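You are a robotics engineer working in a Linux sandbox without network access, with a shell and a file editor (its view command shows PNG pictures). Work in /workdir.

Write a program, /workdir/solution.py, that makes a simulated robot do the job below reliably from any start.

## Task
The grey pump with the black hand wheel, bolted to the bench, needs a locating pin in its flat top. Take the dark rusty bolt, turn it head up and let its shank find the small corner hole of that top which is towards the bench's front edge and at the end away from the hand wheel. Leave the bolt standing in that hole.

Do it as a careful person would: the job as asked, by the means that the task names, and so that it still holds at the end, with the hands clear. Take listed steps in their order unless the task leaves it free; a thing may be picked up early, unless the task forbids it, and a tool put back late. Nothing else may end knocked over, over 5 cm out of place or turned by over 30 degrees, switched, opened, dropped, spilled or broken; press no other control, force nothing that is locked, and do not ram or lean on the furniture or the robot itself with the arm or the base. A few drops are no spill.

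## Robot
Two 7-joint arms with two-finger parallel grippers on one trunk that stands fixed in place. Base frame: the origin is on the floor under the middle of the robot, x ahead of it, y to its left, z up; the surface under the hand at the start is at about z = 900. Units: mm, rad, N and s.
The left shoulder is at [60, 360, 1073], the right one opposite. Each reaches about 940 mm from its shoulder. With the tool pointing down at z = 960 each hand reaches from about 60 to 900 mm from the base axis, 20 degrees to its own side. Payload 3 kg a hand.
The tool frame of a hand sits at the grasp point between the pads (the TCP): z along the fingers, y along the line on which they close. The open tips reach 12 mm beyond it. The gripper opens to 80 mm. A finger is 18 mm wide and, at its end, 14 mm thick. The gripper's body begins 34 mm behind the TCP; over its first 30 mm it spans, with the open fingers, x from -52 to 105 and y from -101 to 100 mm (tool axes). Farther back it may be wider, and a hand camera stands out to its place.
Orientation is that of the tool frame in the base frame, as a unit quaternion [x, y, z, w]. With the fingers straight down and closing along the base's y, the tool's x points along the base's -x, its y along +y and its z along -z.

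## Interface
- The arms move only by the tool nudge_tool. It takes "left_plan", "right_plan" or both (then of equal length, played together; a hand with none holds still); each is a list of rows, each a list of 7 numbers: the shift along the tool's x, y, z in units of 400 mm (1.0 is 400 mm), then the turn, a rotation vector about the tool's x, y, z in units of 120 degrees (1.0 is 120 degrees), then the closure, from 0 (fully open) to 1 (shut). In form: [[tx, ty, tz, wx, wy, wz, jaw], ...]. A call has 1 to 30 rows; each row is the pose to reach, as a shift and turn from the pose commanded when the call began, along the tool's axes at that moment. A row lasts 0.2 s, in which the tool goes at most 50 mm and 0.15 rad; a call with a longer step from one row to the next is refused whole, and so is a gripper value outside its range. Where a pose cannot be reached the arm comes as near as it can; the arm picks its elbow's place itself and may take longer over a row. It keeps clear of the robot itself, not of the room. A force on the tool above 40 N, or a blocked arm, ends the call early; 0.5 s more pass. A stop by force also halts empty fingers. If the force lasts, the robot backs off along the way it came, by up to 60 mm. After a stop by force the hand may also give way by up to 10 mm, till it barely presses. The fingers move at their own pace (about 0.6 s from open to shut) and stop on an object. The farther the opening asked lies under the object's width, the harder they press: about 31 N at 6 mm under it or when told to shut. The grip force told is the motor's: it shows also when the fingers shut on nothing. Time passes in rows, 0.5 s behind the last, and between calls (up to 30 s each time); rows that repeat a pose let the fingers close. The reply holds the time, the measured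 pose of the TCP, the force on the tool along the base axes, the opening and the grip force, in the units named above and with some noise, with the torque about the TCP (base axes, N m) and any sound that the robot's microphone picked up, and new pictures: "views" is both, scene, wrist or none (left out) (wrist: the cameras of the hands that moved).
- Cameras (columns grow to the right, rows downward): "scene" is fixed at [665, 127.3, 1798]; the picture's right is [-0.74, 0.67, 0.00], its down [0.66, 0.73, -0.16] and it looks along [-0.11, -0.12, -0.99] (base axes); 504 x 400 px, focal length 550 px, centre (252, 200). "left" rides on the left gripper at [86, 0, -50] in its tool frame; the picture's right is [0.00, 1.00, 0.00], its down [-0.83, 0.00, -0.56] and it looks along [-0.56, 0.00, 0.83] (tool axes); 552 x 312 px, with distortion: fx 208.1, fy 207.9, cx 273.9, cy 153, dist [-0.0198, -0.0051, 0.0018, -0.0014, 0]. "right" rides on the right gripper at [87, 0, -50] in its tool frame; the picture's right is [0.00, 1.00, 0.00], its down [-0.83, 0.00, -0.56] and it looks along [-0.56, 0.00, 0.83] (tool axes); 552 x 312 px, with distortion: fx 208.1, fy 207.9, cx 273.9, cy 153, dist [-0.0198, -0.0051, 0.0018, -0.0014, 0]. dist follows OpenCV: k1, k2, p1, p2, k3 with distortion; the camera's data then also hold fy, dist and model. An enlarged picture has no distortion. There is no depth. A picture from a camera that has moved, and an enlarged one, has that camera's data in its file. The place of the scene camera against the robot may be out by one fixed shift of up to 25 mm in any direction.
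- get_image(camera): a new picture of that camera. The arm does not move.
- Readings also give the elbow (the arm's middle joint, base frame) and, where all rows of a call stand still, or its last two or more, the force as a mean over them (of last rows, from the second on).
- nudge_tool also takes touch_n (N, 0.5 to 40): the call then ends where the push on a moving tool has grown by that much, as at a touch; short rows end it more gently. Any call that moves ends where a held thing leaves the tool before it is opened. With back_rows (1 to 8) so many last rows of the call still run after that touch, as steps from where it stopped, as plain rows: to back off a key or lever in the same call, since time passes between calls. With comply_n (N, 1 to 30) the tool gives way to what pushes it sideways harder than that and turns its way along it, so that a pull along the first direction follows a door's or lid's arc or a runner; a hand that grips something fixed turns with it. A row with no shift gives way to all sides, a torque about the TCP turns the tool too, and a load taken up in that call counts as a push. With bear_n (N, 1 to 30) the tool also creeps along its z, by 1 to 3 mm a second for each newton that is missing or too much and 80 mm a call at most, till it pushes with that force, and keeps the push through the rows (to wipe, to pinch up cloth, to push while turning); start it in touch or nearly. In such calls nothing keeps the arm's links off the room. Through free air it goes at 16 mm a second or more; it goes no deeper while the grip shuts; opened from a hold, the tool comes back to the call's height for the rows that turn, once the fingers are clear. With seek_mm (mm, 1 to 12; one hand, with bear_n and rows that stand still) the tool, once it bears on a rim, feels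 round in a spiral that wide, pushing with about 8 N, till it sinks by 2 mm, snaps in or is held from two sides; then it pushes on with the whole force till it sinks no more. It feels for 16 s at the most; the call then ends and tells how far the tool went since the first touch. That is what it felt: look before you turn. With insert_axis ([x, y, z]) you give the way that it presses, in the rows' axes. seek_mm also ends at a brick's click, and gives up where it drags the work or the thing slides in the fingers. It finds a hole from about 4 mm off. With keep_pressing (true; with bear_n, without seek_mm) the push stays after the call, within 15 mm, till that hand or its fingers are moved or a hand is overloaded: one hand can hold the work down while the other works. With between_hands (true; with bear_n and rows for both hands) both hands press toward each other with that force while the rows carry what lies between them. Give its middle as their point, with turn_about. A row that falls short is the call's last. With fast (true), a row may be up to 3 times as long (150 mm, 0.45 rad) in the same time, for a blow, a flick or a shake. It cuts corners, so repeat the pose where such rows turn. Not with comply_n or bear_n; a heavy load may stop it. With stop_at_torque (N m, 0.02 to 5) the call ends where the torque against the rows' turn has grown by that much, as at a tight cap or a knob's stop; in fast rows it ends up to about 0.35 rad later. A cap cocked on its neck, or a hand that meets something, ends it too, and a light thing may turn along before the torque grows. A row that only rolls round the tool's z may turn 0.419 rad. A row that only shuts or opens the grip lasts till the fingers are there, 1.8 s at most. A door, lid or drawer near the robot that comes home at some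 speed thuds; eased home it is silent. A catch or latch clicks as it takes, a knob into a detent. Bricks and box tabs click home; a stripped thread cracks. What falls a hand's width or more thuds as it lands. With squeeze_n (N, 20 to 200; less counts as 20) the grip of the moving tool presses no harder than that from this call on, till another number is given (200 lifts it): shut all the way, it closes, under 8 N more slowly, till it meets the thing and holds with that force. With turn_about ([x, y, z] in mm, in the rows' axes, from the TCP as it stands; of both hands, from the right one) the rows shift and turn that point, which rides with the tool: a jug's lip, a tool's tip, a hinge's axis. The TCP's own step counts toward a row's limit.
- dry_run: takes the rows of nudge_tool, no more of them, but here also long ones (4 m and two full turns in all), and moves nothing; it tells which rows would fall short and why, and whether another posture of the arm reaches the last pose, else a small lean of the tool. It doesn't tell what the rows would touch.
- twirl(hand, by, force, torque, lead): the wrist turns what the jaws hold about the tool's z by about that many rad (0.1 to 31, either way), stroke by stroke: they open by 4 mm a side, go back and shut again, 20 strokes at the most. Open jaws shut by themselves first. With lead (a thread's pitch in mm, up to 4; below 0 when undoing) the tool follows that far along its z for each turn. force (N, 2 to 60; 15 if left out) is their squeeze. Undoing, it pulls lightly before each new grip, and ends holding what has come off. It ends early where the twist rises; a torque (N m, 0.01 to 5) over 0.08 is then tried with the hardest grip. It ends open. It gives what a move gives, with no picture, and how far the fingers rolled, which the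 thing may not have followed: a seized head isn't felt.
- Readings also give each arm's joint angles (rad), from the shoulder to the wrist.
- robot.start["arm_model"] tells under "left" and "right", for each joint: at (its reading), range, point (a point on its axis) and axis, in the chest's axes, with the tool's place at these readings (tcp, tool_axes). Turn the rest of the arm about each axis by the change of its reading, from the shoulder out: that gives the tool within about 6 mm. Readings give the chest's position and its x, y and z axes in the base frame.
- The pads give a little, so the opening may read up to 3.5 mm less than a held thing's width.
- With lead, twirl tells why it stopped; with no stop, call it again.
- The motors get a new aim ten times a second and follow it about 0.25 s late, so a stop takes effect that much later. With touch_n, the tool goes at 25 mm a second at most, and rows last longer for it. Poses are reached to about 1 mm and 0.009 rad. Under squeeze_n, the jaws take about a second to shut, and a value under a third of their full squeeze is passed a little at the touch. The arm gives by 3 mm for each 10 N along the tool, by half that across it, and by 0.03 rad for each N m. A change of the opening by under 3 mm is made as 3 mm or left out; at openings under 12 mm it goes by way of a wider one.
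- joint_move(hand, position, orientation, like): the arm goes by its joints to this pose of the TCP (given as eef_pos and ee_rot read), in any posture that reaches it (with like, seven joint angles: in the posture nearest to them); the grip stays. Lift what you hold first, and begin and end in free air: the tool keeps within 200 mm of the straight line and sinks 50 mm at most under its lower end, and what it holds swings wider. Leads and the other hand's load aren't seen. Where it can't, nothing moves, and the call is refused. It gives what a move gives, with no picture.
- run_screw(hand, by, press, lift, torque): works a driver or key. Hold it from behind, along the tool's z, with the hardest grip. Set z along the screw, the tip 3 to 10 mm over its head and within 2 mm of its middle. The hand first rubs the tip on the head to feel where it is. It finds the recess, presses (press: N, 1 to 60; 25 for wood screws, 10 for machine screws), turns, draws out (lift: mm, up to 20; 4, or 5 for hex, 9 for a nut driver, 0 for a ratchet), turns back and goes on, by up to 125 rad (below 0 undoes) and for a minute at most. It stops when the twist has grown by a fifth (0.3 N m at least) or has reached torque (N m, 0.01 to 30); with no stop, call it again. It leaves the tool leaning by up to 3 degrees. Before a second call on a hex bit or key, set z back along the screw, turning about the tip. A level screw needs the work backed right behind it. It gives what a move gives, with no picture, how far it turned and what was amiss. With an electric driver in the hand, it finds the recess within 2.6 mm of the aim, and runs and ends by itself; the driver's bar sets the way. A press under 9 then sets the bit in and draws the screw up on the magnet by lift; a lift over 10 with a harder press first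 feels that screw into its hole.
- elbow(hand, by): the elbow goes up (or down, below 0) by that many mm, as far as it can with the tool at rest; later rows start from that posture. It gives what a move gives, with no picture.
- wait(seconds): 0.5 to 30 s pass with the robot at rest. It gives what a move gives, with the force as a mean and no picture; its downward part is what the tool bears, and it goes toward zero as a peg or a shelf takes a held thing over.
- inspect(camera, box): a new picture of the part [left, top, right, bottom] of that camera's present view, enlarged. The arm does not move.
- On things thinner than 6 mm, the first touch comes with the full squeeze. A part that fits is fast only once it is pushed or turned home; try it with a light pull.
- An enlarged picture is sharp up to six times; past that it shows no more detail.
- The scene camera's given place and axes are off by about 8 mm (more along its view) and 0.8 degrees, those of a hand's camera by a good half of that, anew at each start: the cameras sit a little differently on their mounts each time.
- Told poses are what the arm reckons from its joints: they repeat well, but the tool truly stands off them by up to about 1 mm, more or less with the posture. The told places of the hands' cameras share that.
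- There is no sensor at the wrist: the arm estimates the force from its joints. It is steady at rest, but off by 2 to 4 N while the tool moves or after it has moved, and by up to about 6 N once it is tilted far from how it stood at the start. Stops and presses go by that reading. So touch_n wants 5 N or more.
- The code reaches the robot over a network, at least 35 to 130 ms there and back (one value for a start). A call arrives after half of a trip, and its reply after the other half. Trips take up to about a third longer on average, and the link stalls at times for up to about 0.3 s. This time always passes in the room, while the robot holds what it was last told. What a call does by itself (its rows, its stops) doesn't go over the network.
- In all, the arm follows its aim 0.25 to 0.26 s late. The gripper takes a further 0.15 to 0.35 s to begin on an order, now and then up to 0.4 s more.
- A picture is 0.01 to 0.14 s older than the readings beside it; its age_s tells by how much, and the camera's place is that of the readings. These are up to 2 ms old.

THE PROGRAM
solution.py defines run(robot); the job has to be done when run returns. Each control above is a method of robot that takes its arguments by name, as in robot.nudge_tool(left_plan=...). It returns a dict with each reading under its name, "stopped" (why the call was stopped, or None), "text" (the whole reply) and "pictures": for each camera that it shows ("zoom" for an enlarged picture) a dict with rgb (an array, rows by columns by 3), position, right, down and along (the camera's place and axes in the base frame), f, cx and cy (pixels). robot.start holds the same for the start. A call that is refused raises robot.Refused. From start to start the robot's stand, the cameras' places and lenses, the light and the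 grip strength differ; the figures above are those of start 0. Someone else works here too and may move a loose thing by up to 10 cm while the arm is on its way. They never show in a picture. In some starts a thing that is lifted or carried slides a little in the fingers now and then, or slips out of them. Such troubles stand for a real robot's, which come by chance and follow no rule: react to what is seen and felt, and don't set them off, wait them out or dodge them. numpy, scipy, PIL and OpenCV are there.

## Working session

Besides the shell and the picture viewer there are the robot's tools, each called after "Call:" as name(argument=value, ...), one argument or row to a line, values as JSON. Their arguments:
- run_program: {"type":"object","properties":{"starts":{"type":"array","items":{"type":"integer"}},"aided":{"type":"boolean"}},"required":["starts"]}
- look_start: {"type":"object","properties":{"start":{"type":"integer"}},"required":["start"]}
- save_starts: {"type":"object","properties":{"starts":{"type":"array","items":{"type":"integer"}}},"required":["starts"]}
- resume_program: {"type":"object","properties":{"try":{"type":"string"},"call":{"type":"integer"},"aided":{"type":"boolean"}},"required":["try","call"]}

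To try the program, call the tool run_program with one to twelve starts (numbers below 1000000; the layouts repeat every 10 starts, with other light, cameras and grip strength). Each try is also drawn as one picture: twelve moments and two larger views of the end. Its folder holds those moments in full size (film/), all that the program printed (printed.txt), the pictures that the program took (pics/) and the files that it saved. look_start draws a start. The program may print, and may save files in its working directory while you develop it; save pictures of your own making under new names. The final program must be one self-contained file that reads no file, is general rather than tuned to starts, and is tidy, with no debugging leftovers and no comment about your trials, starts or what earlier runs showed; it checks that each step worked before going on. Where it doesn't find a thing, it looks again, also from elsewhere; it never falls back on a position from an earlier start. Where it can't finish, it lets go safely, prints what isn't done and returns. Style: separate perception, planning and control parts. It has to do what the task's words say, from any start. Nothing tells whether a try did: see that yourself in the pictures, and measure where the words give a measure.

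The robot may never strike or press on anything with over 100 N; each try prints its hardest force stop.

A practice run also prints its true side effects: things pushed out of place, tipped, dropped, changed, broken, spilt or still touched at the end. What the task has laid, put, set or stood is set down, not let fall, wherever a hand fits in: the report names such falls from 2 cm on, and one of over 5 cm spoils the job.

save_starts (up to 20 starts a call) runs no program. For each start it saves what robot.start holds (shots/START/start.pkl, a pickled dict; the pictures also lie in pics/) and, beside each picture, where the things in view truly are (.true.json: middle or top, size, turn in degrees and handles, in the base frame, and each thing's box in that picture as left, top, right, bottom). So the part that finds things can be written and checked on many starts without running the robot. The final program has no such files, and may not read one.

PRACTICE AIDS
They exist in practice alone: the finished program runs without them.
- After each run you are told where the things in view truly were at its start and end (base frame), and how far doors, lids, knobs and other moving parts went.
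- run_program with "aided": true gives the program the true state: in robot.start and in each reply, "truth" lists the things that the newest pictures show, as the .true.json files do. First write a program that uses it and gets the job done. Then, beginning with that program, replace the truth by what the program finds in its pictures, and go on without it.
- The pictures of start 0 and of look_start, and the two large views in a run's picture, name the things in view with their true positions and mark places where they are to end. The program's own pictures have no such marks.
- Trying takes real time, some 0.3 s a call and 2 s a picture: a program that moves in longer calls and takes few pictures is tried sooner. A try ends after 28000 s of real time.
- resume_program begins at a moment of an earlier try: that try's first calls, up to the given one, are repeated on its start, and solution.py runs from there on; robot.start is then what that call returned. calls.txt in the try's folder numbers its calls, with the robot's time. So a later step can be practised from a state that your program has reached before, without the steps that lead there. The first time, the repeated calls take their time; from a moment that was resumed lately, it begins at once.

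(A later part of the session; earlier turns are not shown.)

View /workdir/dev/ov_a.png

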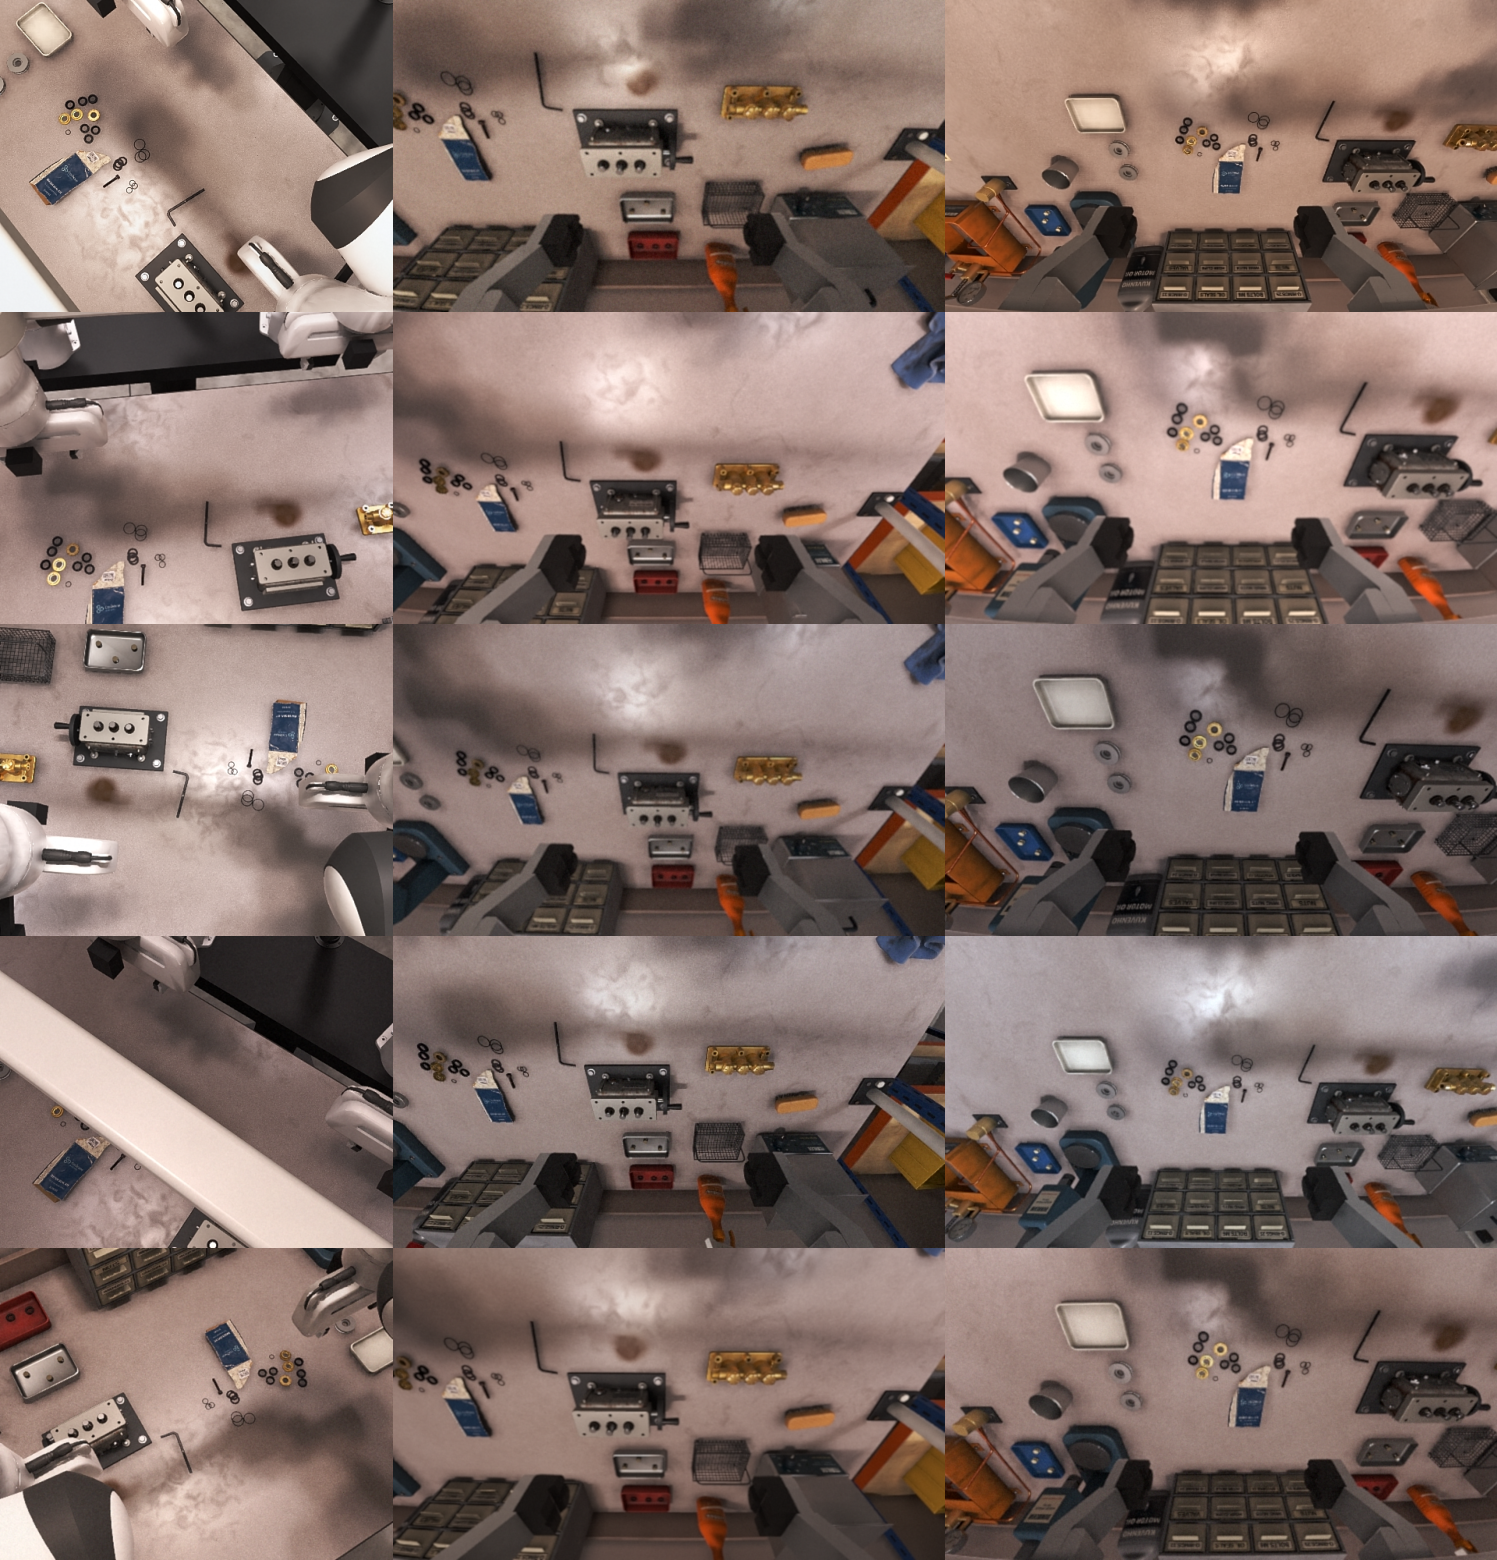

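View /workdir/dev/ov_b.png

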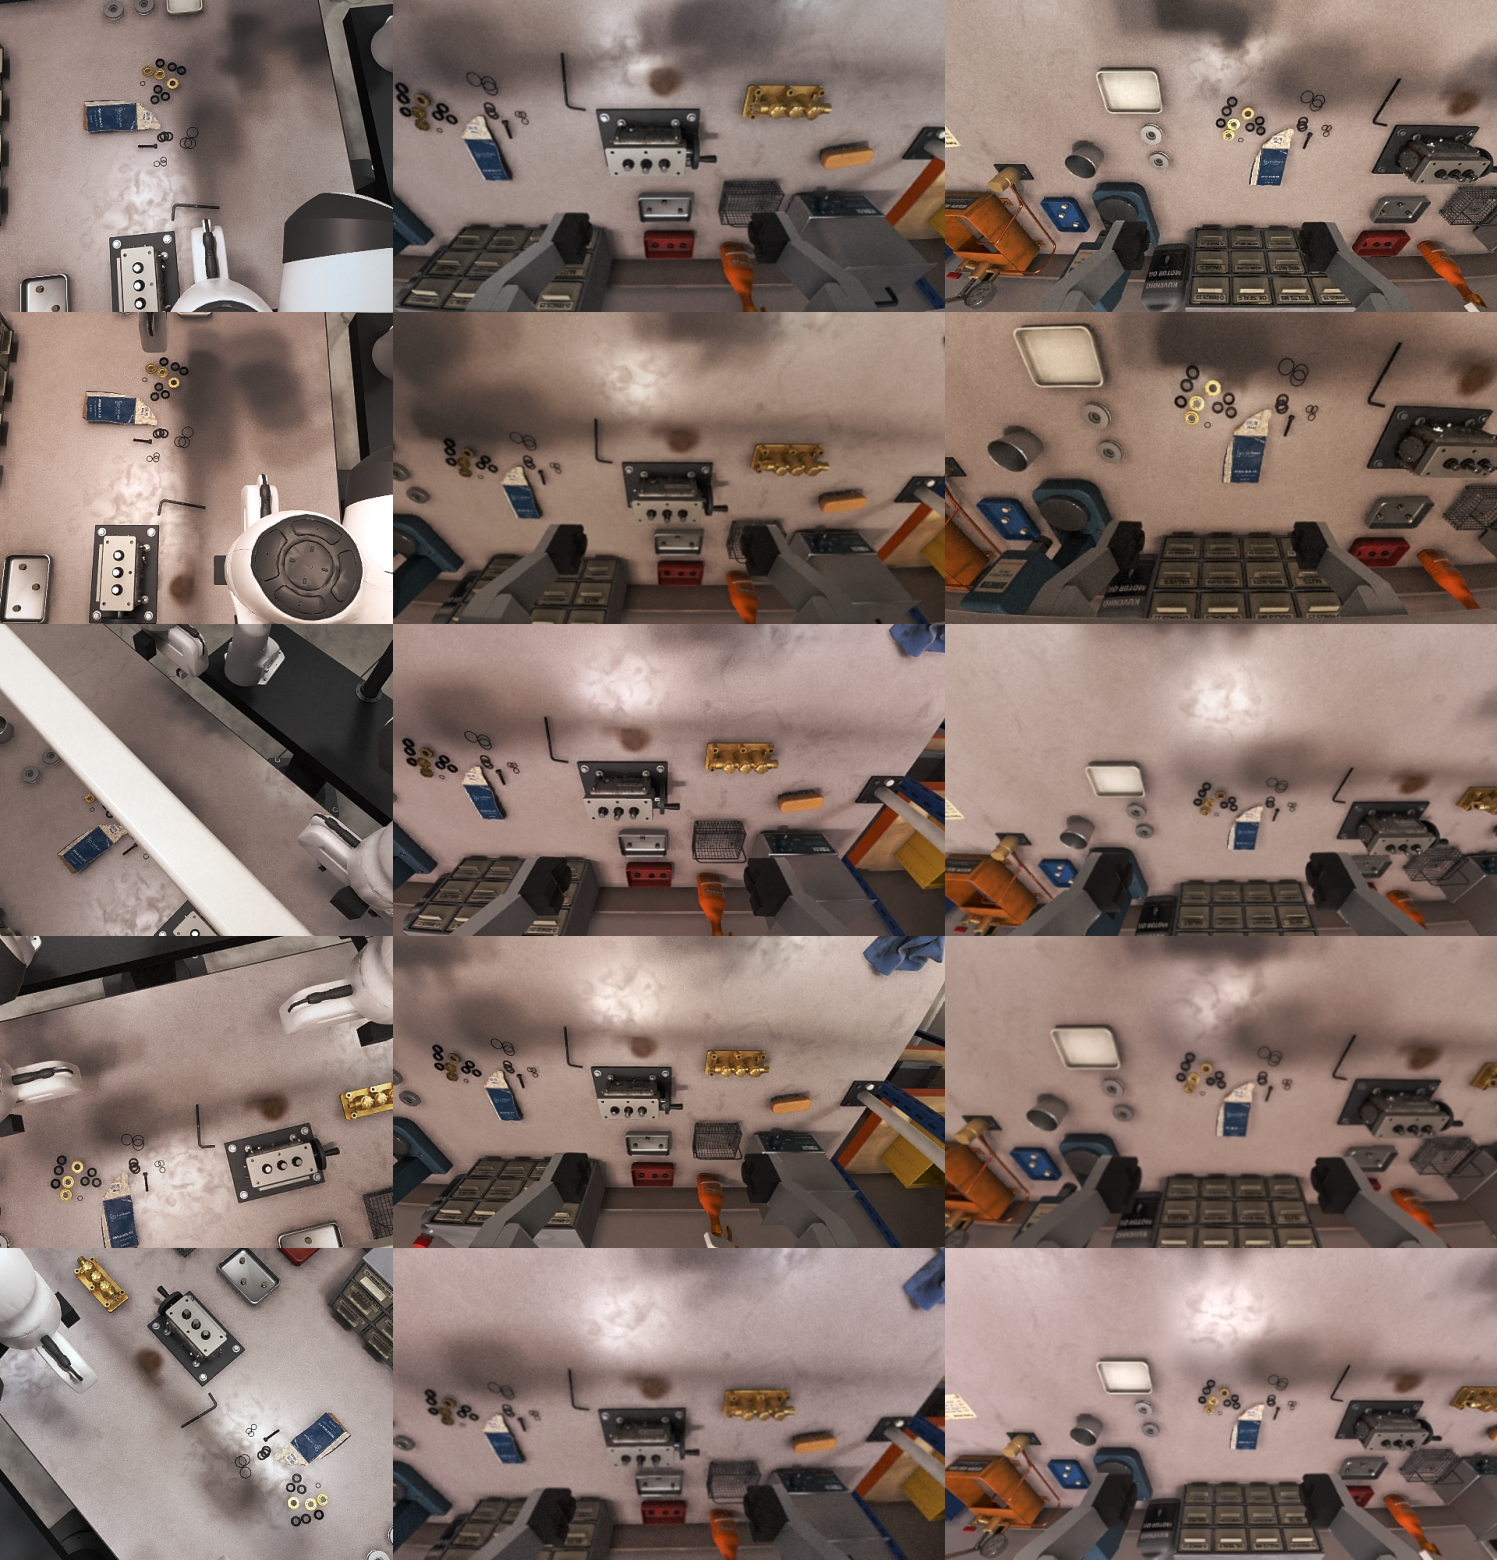

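```bash
cd /workdir; cat > dev/base.py <<'EOF'
import numpy as np, cv2, pickle
from scipy.spatial.transform import Rotation as Rot

def unit(v):
    v=np.asarray(v,float); return v/np.linalg.norm(v)
def frame(z,xhint):
    z=unit(z); x=unit(np.asarray(xhint,float)-z*np.dot(xhint,z)); return np.column_stack([x,np.cross(z,x),z])
DOWN=frame([0,0,-1],[-1,0,0])
class Bot:
    def __init__(s,robot):
        s.r=robot; s.last=robot.start; s.jaw={'left':0.,'right':0.}; s.log=[]
    def pose(s,h):
        return np.array(s.last[h+'_eef_pos'],float), Rot.from_quat(s.last[h+'_ee_rot']).as_matrix()
    def call(s,name,**k):
        r=getattr(s.r,name)(**k)
        if 'left_eef_pos' in r: s.last=r
        return r
    def rows(s,h,p,R,jaw=None,step=40,turn=0.12,hold=1):
        p0,R0=s.pose(h)
        if jaw is not None: s.jaw[h]=jaw
        d=R0.T@(np.asarray(p,float)-p0); w=Rot.from_matrix(R0.T@R).as_rotvec()
        n=int(max(1,np.ceil(np.linalg.norm(d)/step),np.ceil(np.linalg.norm(w)/turn)))
        rows=[list(d*k/n/400)+list(w*k/n/np.radians(120))+[s.jaw[h]] for k in range(1,n+1)]
        return [[float(x) for x in r] for r in rows+[rows[-1]]*hold]
    def move(s,h,p,R,jaw=None,step=40,turn=0.12,hold=1,**k):
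        rows=s.rows(h,p,R,jaw,step,turn,hold)
        while len(rows)>30:
            s.call('nudge_tool',**{h+'_plan':rows[:25]},**k)
            rows=s.rows(h,p,R,jaw,step,turn,hold)
        r=s.call('nudge_tool',**{h+'_plan':rows},**k)
        q,Q=s.pose(h)
        print(h,'to',np.round(p,1),'err',np.round(q-p,2),np.round(Rot.from_matrix(R.T@Q).as_rotvec(),4),'stop',r['stopped'],'F',r[h+'_contact_force'],'w',r[h+'_grip_width'],'q',r[h+'_joint angles'])
        return r
    def snap(s,cam,name,box=None):
        r=s.r.get_image(camera=cam) if box is None else s.r.inspect(camera=cam,box=[int(b) for b in box])
        pic=r['pictures'][cam if box is None else 'zoom']
        s.log.append((name,pic,{k:v for k,v in s.last.items() if k not in('pictures',)}))
        cv2.imwrite(name+'.png',pic['rgb'][...,::-1])
        pickle.dump(s.log,open('log.pkl','wb'))
        return pic
def cam_pose(eye,target,xhint):
    """tool pose whose camera sits at eye and looks at target"""
    a=unit(np.asarray(target,float)-eye)
    A=frame(a,xhint); B=frame([-0.563,0,0.826],[1,0,0])
    R=A@B.T
    return np.asarray(eye,float)-R@np.array([86.5,0,-50]),R
def truth(r,name):
    t=r['truth']
    if isinstance(t,dict): t=t.get('things',t)
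    return [x for x in t if x['name']==name][0]
EOF
cat dev/base.py > solution.py; cat >> solution.py <<'EOF'
def run(robot):
    b=Bot(robot)
    print(type(robot.start['truth']), str(robot.start['truth'])[:600])
    bolt=np.array(truth(robot.start,'rusty bolt')['centre']); hole=np.array(truth(robot.start,'front right bolt hole')['top'])
    b.move('right',bolt+[0,0,80],DOWN)
    p=b.snap('right','bolt80')
    r=robot.inspect(camera='right',box=[230,100,322,192]); print(r['text']); print({k:(v if k!='rgb' else v.shape) for k,v in r['pictures']['zoom'].items()})
    b.snap('right','bolt80z',[200,100,350,200])
    b.move('right',bolt+[0,0,35],DOWN)
    b.snap('right','bolt35')
    b.snap('right','bolt35z',[200,130,350,250])
    p,R=cam_pose(hole+[-110,50,170],hole+[20,50,0],[-1,0,0])
    b.move('left',p,R)
    b.snap('left','pump'); b.snap('left','pumpz',[180,90,370,220])
    p,R=cam_pose(hole+[-60,50,160],hole+[-30,50,0],[-1,0,0])
    b.move('left',p,R)
    b.snap('left','pump2'); b.snap('left','pump2z',[170,120,380,280])
    b.move('right',bolt+[0,0,150],DOWN)
    b.snap('scene','scene')
    p,R=cam_pose(np.array([700,230,1120.]),bolt+[-20,0,180],[0,0,1])
    print(p,R)
    print(robot.dry_run(left_plan=b.rows('left',p,R,hold=0)[-1:])['text'])
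    b.move('left',[600,300,1200],DOWN)
    p,R=cam_pose(hole+[0,-150,150],hole+[20,0,-30],[0,-1,0])
    b.move('right',p+[0,0,50],R)
    b.move('right',p,R)
    b.snap('right','pumpend'); b.snap('right','pumpendz',[170,70,380,230])
EOF
```

```text
(no output)
```

Call:
run_program(
  starts=[0],
  aided=true,
)

```text
start 0: the program ran to its end; ended at 17 s after 21 calls; force stops 0; side effects: none; picture: runs/002_start0/film.png
truly, at the start (base frame, mm): rusty bolt middle [716.0, -65.0, 904.0], turned -97.0 degrees; front right bolt hole top [718.0, 156.0, 970.0], turned -90.0 degrees; left pump plunger middle [740.0, 240.0, 987.0], slid to -0.0 (shut -4.0, open 4.0); worn oil seal middle [740.0, 240.0, 984.0], turned -90.0 degrees; middle pump plunger middle [740.0, 210.0, 991.0], slid to 3.5 (shut -4.0, open 4.0); worn oil seal middle [740.0, 210.0, 984.0], turned -40.0 degrees; worn oil seal middle [740.0, 180.0, 984.0], turned 10.0 degrees; right pump plunger middle [740.0, 180.0, 984.0], slid to -3.5 (shut -4.0, open 4.0); pump hand wheel middle [740.0, 296.0, 948.0], turned to 0.0 degrees (shut 0.0, open 360.0); valve plug middle [660.0, 420.0, 951.0], turned -90.0 degrees; valve plug middle [660.0, 450.0, 951.0], turned -90.0 degrees; valve plug middle [660.0, 480.0, 951.0], turned -90.0 degrees; brass pump head middle [660.0, 450.0, 924.0], turned -90.0 degrees; hex key middle [630.0, 85.0, 902.0], turned -10.0 degrees; scuffed brass spacer middle [651.0, -200.0, 904.0], turned -70.0 degrees; water seal middle [630.0, -231.0, 902.0], turned 10.0 degrees
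truly, at the end (base frame, mm): rusty bolt middle [716.0, -65.0, 904.0], turned -97.0 degrees; front right bolt hole top [718.0, 156.0, 970.0], turned -90.0 degrees; worn oil seal middle [740.0, 180.0, 984.0], turned 10.0 degrees; right pump plunger middle [740.0, 180.0, 984.0], slid to -3.5 (shut -4.0, open 4.0); middle pump plunger middle [740.0, 210.0, 991.0], slid to 3.5 (shut -4.0, open 4.0); worn oil seal middle [740.0, 210.0, 984.0], turned -40.0 degrees; left pump plunger middle [740.0, 240.0, 987.0], slid to -0.0 (shut -4.0, open 4.0); worn oil seal middle [740.0, 240.0, 984.0], turned -90.0 degrees; hex key middle [630.0, 85.0, 902.0], turned -10.0 degrees; small o-ring middle [700.0, -26.0, 901.0], turned -30.0 degrees; small o-ring middle [686.0, -25.0, 902.0], turned 0.0 degrees; small o-ring middle [685.0, -34.0, 901.0], turned -90.0 degrees; pump hand wheel middle [740.0, 296.0, 948.0], turned to 0.0 degrees (shut 0.0, open 360.0); back-up washer middle [685.0, -82.0, 902.0], turned -56.0 degrees; large o-ring middle [636.0, -65.0, 901.0], turned 0.0 degrees; large o-ring middle [627.0, -63.0, 902.0], turned -70.0 degrees
truly, parts that move: left pump plunger slides from -4 (shut) to 4 (open) mm: -0 at the start, -0 to -0 on the way, -0 at the end; middle pump plunger slides from -4 (shut) to 4 (open) mm: 3.5 at the start, 3.5 to 3.5 on the way, 3.5 at the end; right pump plunger slides from -4 (shut) to 4 (open) mm: -3.5 at the start, -3.5 to -3.5 on the way, -3.5 at the end; pump hand wheel turns from 0 (shut) to 360 (open) degrees: 0 at the start, 0 to 0 on the way, 0 at the end; torn carton flap turns from 0 (shut) to 120 (open) degrees: -0 at the start, -0 to -0 on the way, -0 at the end
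904.0], 'size': [10.0, 10.0, 40.0], 'yaw': -97.0, 'tilt': 87, 'foot_top_z': [897.0, 911.0]}, {'name': 'front right bolt hole', 'top': [718.0, 156.0, 970.0], 'size': [6.0, 6.0], 'yaw': -90.0}, {'name': 'left pump plunger', 'centre': [740.0, 240.0, 987.0], 'moves': 'slides', 'axis': [0.0, 0.0, 1.0], 'now': -0.0, 'shut_open': [-4.0, 4.0]}, {'name': 'worn oil seal', 'centre': [740.0, 240.0, 984.0], 'size': [20.0, 20.0, 5.0], 'yaw': -90.0, 'tilt': 0, 'foot_top_z': [982.0, 987.0]}, {'name': 'middle pump plunger', 'centre': [740.0, 210.0, 991.0], 'move
right to [716. -65. 984.] err [-0.3  0.  -0.8] [0.002 0.002 0.   ] stop None F [0.1, -0.9, -0.1] w 80.1 q [0.337, 0.618, 0.113, 1.405, -0.073, 1.124, 0.463]
3.41 times; it has an f, cx and cy of its own
{'position': array([ 629.2,  -64.1, 1033.2]), 'right': array([ 1.2e-03,  1.0e+00, -4.0e-04]), 'down': array([ 8.270e-01, -7.000e-04,  5.624e-01]), 'along': array([ 0.5624, -0.0011, -0.827 ]), 'f': 708.6, 'cx': 268.4, 'cy': 181.5, 'age_s': 0.021, 'rgb': (315, 552, 3)}
right to [716. -65. 939.] err [0.4 0.1 0.5] [0.    0.    0.002] stop None F [1.1, 0.4, 0.5] w 80.1 q [0.339, 0.665, 0.108, 1.443, -0.079, 1.037, 0.466]
left to [ 697.1  206.  1094.8] err [ 0.   -0.2  -0.39] [-0.0041  0.0026 -0.0019] stop None F [0.5, 2.7, 0.7] w 80.1 q [0.127, 0.288, 0.131, 1.639, -0.059, 1.168, 0.276]
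left to [ 717.2  206.  1049.5] err [ 0.23 -0.5   0.11] [ 0.0039 -0.004   0.0008] stop None F [2.0, 0.8, 0.1] w 80.1 q [0.133, 0.799, 0.133, 0.887, 0.003, 1.857, 0.244]
right to [ 716.  -65. 1054.] err [-0.3  0.1  0.5] [0. 0. 0.] stop None F [2.5, -0.9, 1.0] w 80.1 q [0.34, 0.571, 0.115, 1.299, -0.066, 1.276, 0.457]
[ 698.85943951  145.88366397 1066.09831974] [[ 6.22287852e-03 -9.99908085e-01 -1.20456299e-02]
 [ 4.58937291e-01  1.35580757e-02 -8.88365207e-01]
 [ 8.88446869e-01  2.16840434e-19  4.58979478e-01]]
left hand would fall short: row 1 (row 1: the arm is stretched; short by 56.0 mm and 1.833 rad; another posture of the arm reaches the last pose)
left to [ 600  300 1200] err [0.  0.5 0.1] [0.002 0.002 0.006] stop None F [0.7, 0.3, -1.0] w 80.1 q [0.016, -0.059, 0.091, 1.806, 0.007, 1.396, 0.099]
right to [ 722.6   96.8 1128.5] err [ -2.81 -17.69  -8.45] [0.0007 0.0159 0.1646] stop None F [2.2, -0.8, -0.3] w 80.1 q [0.506, 0.99, 0.288, 0.456, -0.243, 1.578, -0.778]
right to [ 722.6   96.8 1078.5] err [ 0.59 -0.29 -0.05] [-0.0045 -0.0016 -0.0016] stop None F [1.6, 0.0, 0.9] w 80.1 q [0.515, 0.942, 0.216, 0.651, -0.162, 1.415, -0.934]
```

```bash
cd /workdir; ls runs/002_start0 runs/002_start0/*/; cat runs/002_start0/calls.txt | cut -c1-200; cd runs/002_start0; python3 -c "
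import cv2,numpy as np
n=['bolt80','bolt80z','bolt35','bolt35z','pump','pumpz','pump2','pump2z','pumpend','pumpendz']
import glob
ims=[]
for k in n:
    f=glob.glob('**/'+k+'.png',recursive=True)[0]
    im=cv2.imread(f); c=np.zeros((430,560,3),np.uint8); c[:im.shape[0],:im.shape[1]]=im[:430]; ims.append(c)
cv2.imwrite('/workdir/dev/t1.png',np.vstack([np.hstack(ims[i:i+2]) for i in range(0,4,2)]))
cv2.imwrite('/workdir/dev/t2.png',np.vstack([np.hstack(ims[i:i+2]) for i in range(4,10,2)]))
"
```

```text
runs/002_start0:
bolt35.png
bolt35z.png
bolt80.png
bolt80z.png
calls.txt
film
film.png
log.pkl
pics
printed.txt
pump.png
pump2.png
pump2z.png
pumpend.png
pumpendz.png
pumpz.png
scene.png
solution.py

runs/002_start0/film/:
00_0s.png
01_0s.png
02_6s.png
03_6s.png
04_6s.png
05_10s.png
06_10s.png
07_15s.png
08_15s.png
09_15s.png
10_17s.png
11_17s.png

runs/002_start0/pics/:
000_left.json
000_left.png
000_right.json
000_right.png
000_scene.json
000_scene.png
002_right.json
002_right.png
003_zoom.json
003_zoom.png
004_zoom.json
004_zoom.png
006_right.json
006_right.png
007_zoom.json
007_zoom.png
010_left.json
010_left.png
011_zoom.json
011_zoom.png
013_left.json
013_left.png
014_zoom.json
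014_zoom.png
016_scene.json
016_scene.png
022_right.json
022_right.png
023_zoom.json
023_zoom.png
1 2.6 s nudge_tool
2 2.7 s get_image
3 2.8 s inspect
4 2.9 s inspect
5 4.2 s nudge_tool
6 4.3 s get_image
7 4.4 s inspect
8 6.0 s nudge_tool
9 6.1 s get_image
10 6.2 s inspect
11 7.9 s nudge_tool
12 8.0 s get_image
13 8.1 s inspect
14 9.5 s nudge_tool
15 9.6 s get_image
16 9.7 s dry_run
17 11.8 s nudge_tool
18 15.1 s nudge_tool
19 16.3 s nudge_tool
20 16.4 s get_image
21 16.5 s inspect
```

View /workdir/runs/002_start0/film.png

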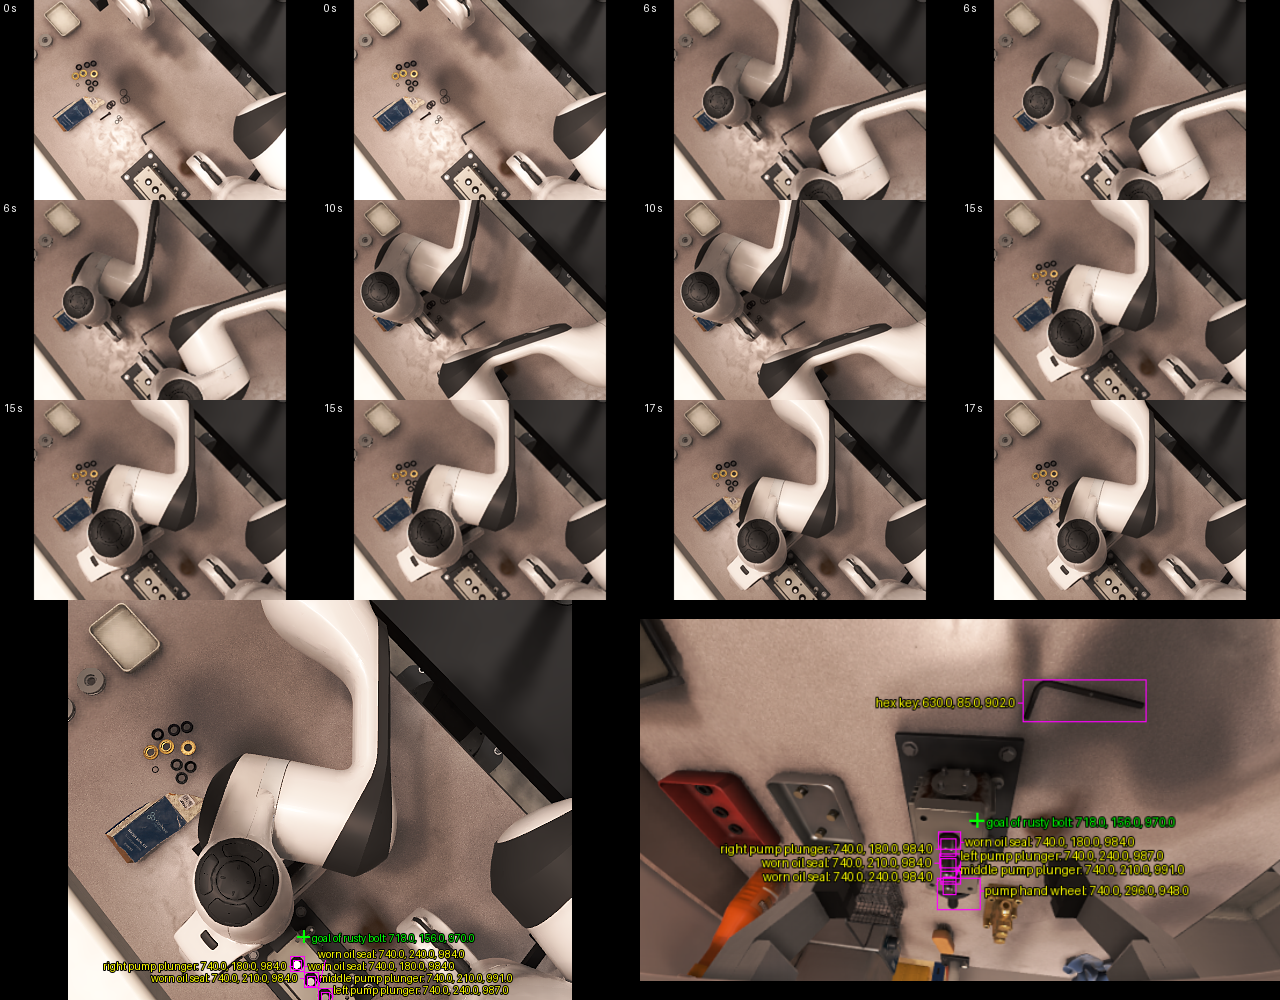

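View /workdir/dev/t1.png

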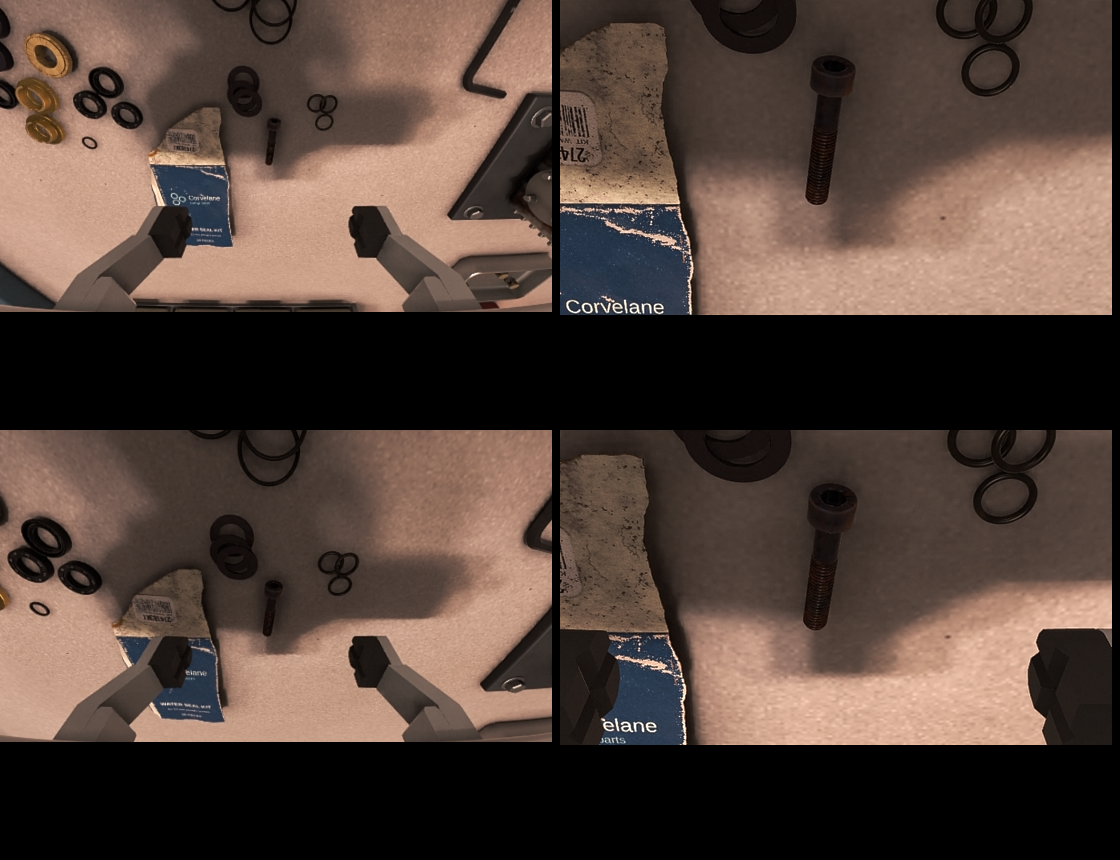

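View /workdir/dev/t2.png

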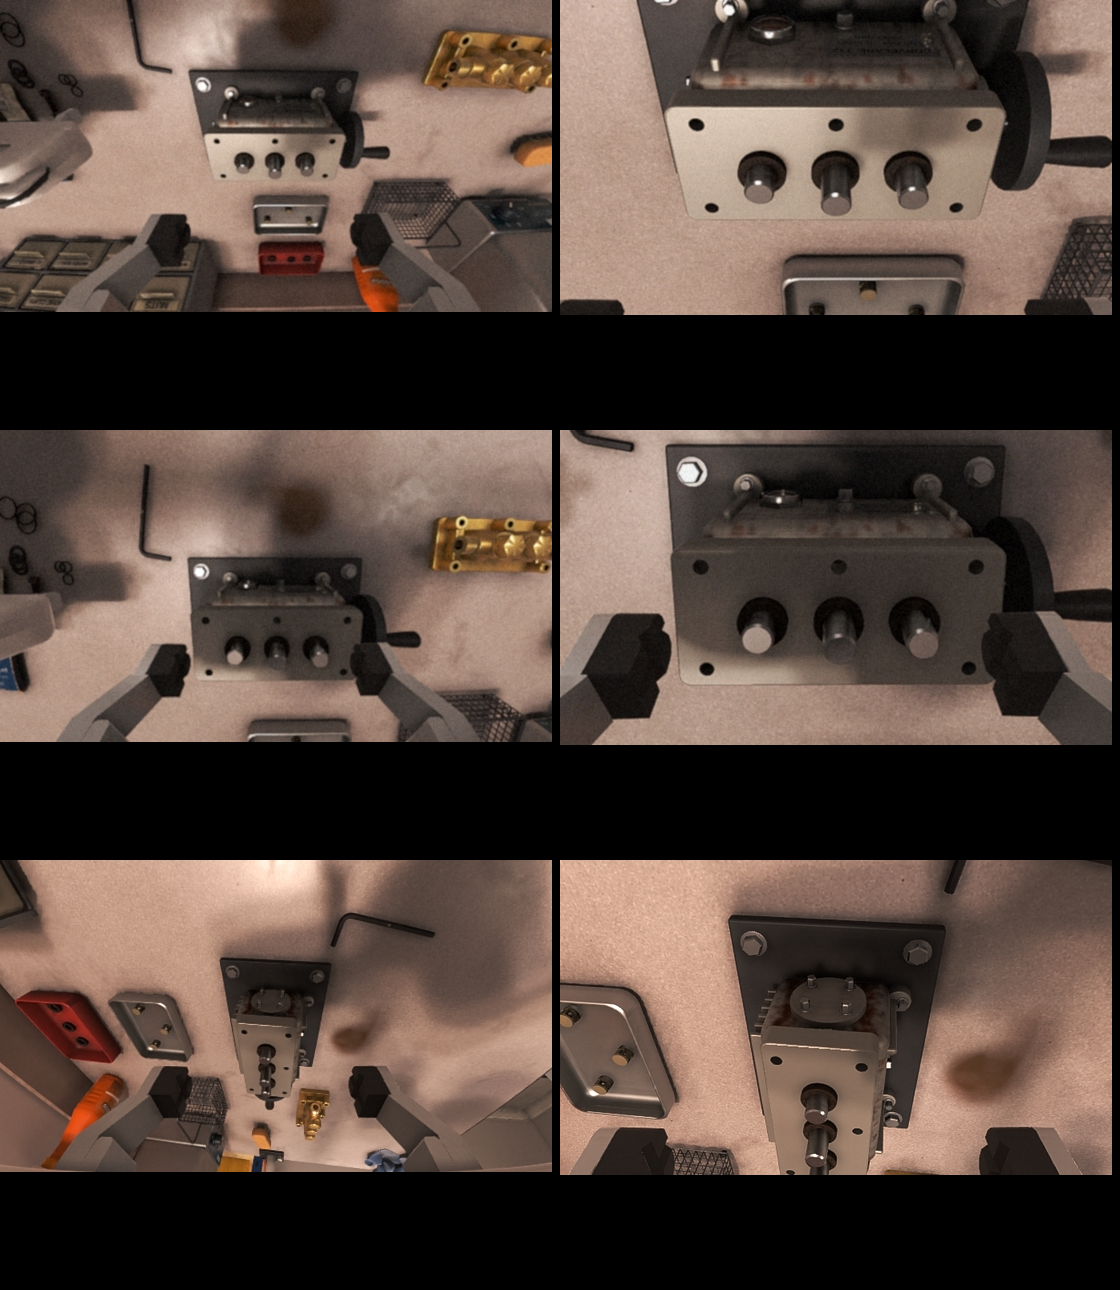

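```bash
cd /workdir; cat > dev/geo.py <<'EOF'
import numpy as np, cv2, pickle
def ray(p,uv):
    uv=np.atleast_2d(np.asarray(uv,float))
    if 'dist' in p:
        K=np.array([[p['f'],0,p['cx']],[0,p['fy'],p['cy']],[0,0,1]])
        n=cv2.undistortPoints(uv[:,None],K,np.array(p['dist']))[:,0]
    else: n=(uv-[p['cx'],p['cy']])/p['f']
    return n[:,:1]*p['right']+n[:,1:]*p['down']+p['along']
def onplane(p,uv,z):
    d=ray(p,uv); return p['position']+d*((z-p['position'][2])/d[:,2])[:,None]
def proj(p,X):
    X=np.atleast_2d(X)-p['position']; x=X@p['right']/(X@p['along']); y=X@p['down']/(X@p['along'])
    if 'dist' in p:
        k1,k2,p1,p2,k3=p['dist']; r=x*x+y*y; g=1+k1*r+k2*r*r
        x,y=x*g+2*p1*x*y+p2*(r+2*x*x),y*g+p1*(r+2*y*y)+2*p2*x*y
    return np.c_[x*p['f']+p['cx'],y*p.get('fy',p['f'])+p['cy']]
def ortho(p,c,z,half,res):
    # picture: up = +x, left = +y
    n=int(half[0]*res),int(half[1]*res)
    X,Y=np.meshgrid(c[0]-np.arange(-n[0],n[0]+1)/res,c[1]-np.arange(-n[1],n[1]+1)/res,indexing='ij')
    uv=proj(p,np.c_[X.ravel(),Y.ravel(),np.full(X.size,z)]).astype(np.float32).reshape(*X.shape,2)
    return cv2.remap(p['rgb'],uv[...,0],uv[...,1],cv2.INTER_CUBIC)
EOF
python3 -c "
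import sys;sys.path.insert(0,'dev')
from geo import *
L={n:p for n,p,_ in pickle.load(open('runs/002_start0/log.pkl','rb'))}
ims=[]
for k in ['bolt80z','bolt35z']:
    o=ortho(L[k],[716,-65],904,[30,20],12); o=(255*(o/255.)**0.6).astype(np.uint8)
    for i in range(0,o.shape[0],60): o[i,::4]=(0,255,0)
    for i in range(0,o.shape[1],60): o[::4,i]=(0,255,0)
    ims.append(o)
cv2.imwrite('dev/t1.png',np.hstack(ims)[...,::-1])
ims=[]
for k in ['pumpz','pump2z','pumpendz']:
    o=ortho(L[k],[740,210],970,[40,75],8)
    for i in range(0,o.shape[0],80): o[i,::4]=(0,255,0)
    for i in range(40,o.shape[1],80): o[::4,i]=(0,255,0)
    ims.append(o)
cv2.imwrite('dev/t2.png',np.vstack(ims)[...,::-1])
for k,p in L.items(): print(k,p['rgb'].shape,p['f'],p['cx'],p['cy'])
"
```

```text
bolt80 (312, 552, 3) 208.1 273.9 153.0
bolt80z (315, 552, 3) 650.0 272.1 167.0
bolt35 (312, 552, 3) 208.1 273.9 153.0
bolt35z (315, 552, 3) 541.4 272.5 60.3
pump (312, 552, 3) 208.1 273.9 153.0
pumpz (315, 552, 3) 499.1 272.6 152.7
pump2 (312, 552, 3) 208.1 273.9 153.0
pump2z (315, 552, 3) 403.7 273.1 64.6
scene (400, 504, 3) 549.5 252.0 200.0
pumpend (312, 552, 3) 208.1 273.9 153.0
pumpendz (315, 552, 3) 404.1 273.3 163.7
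```

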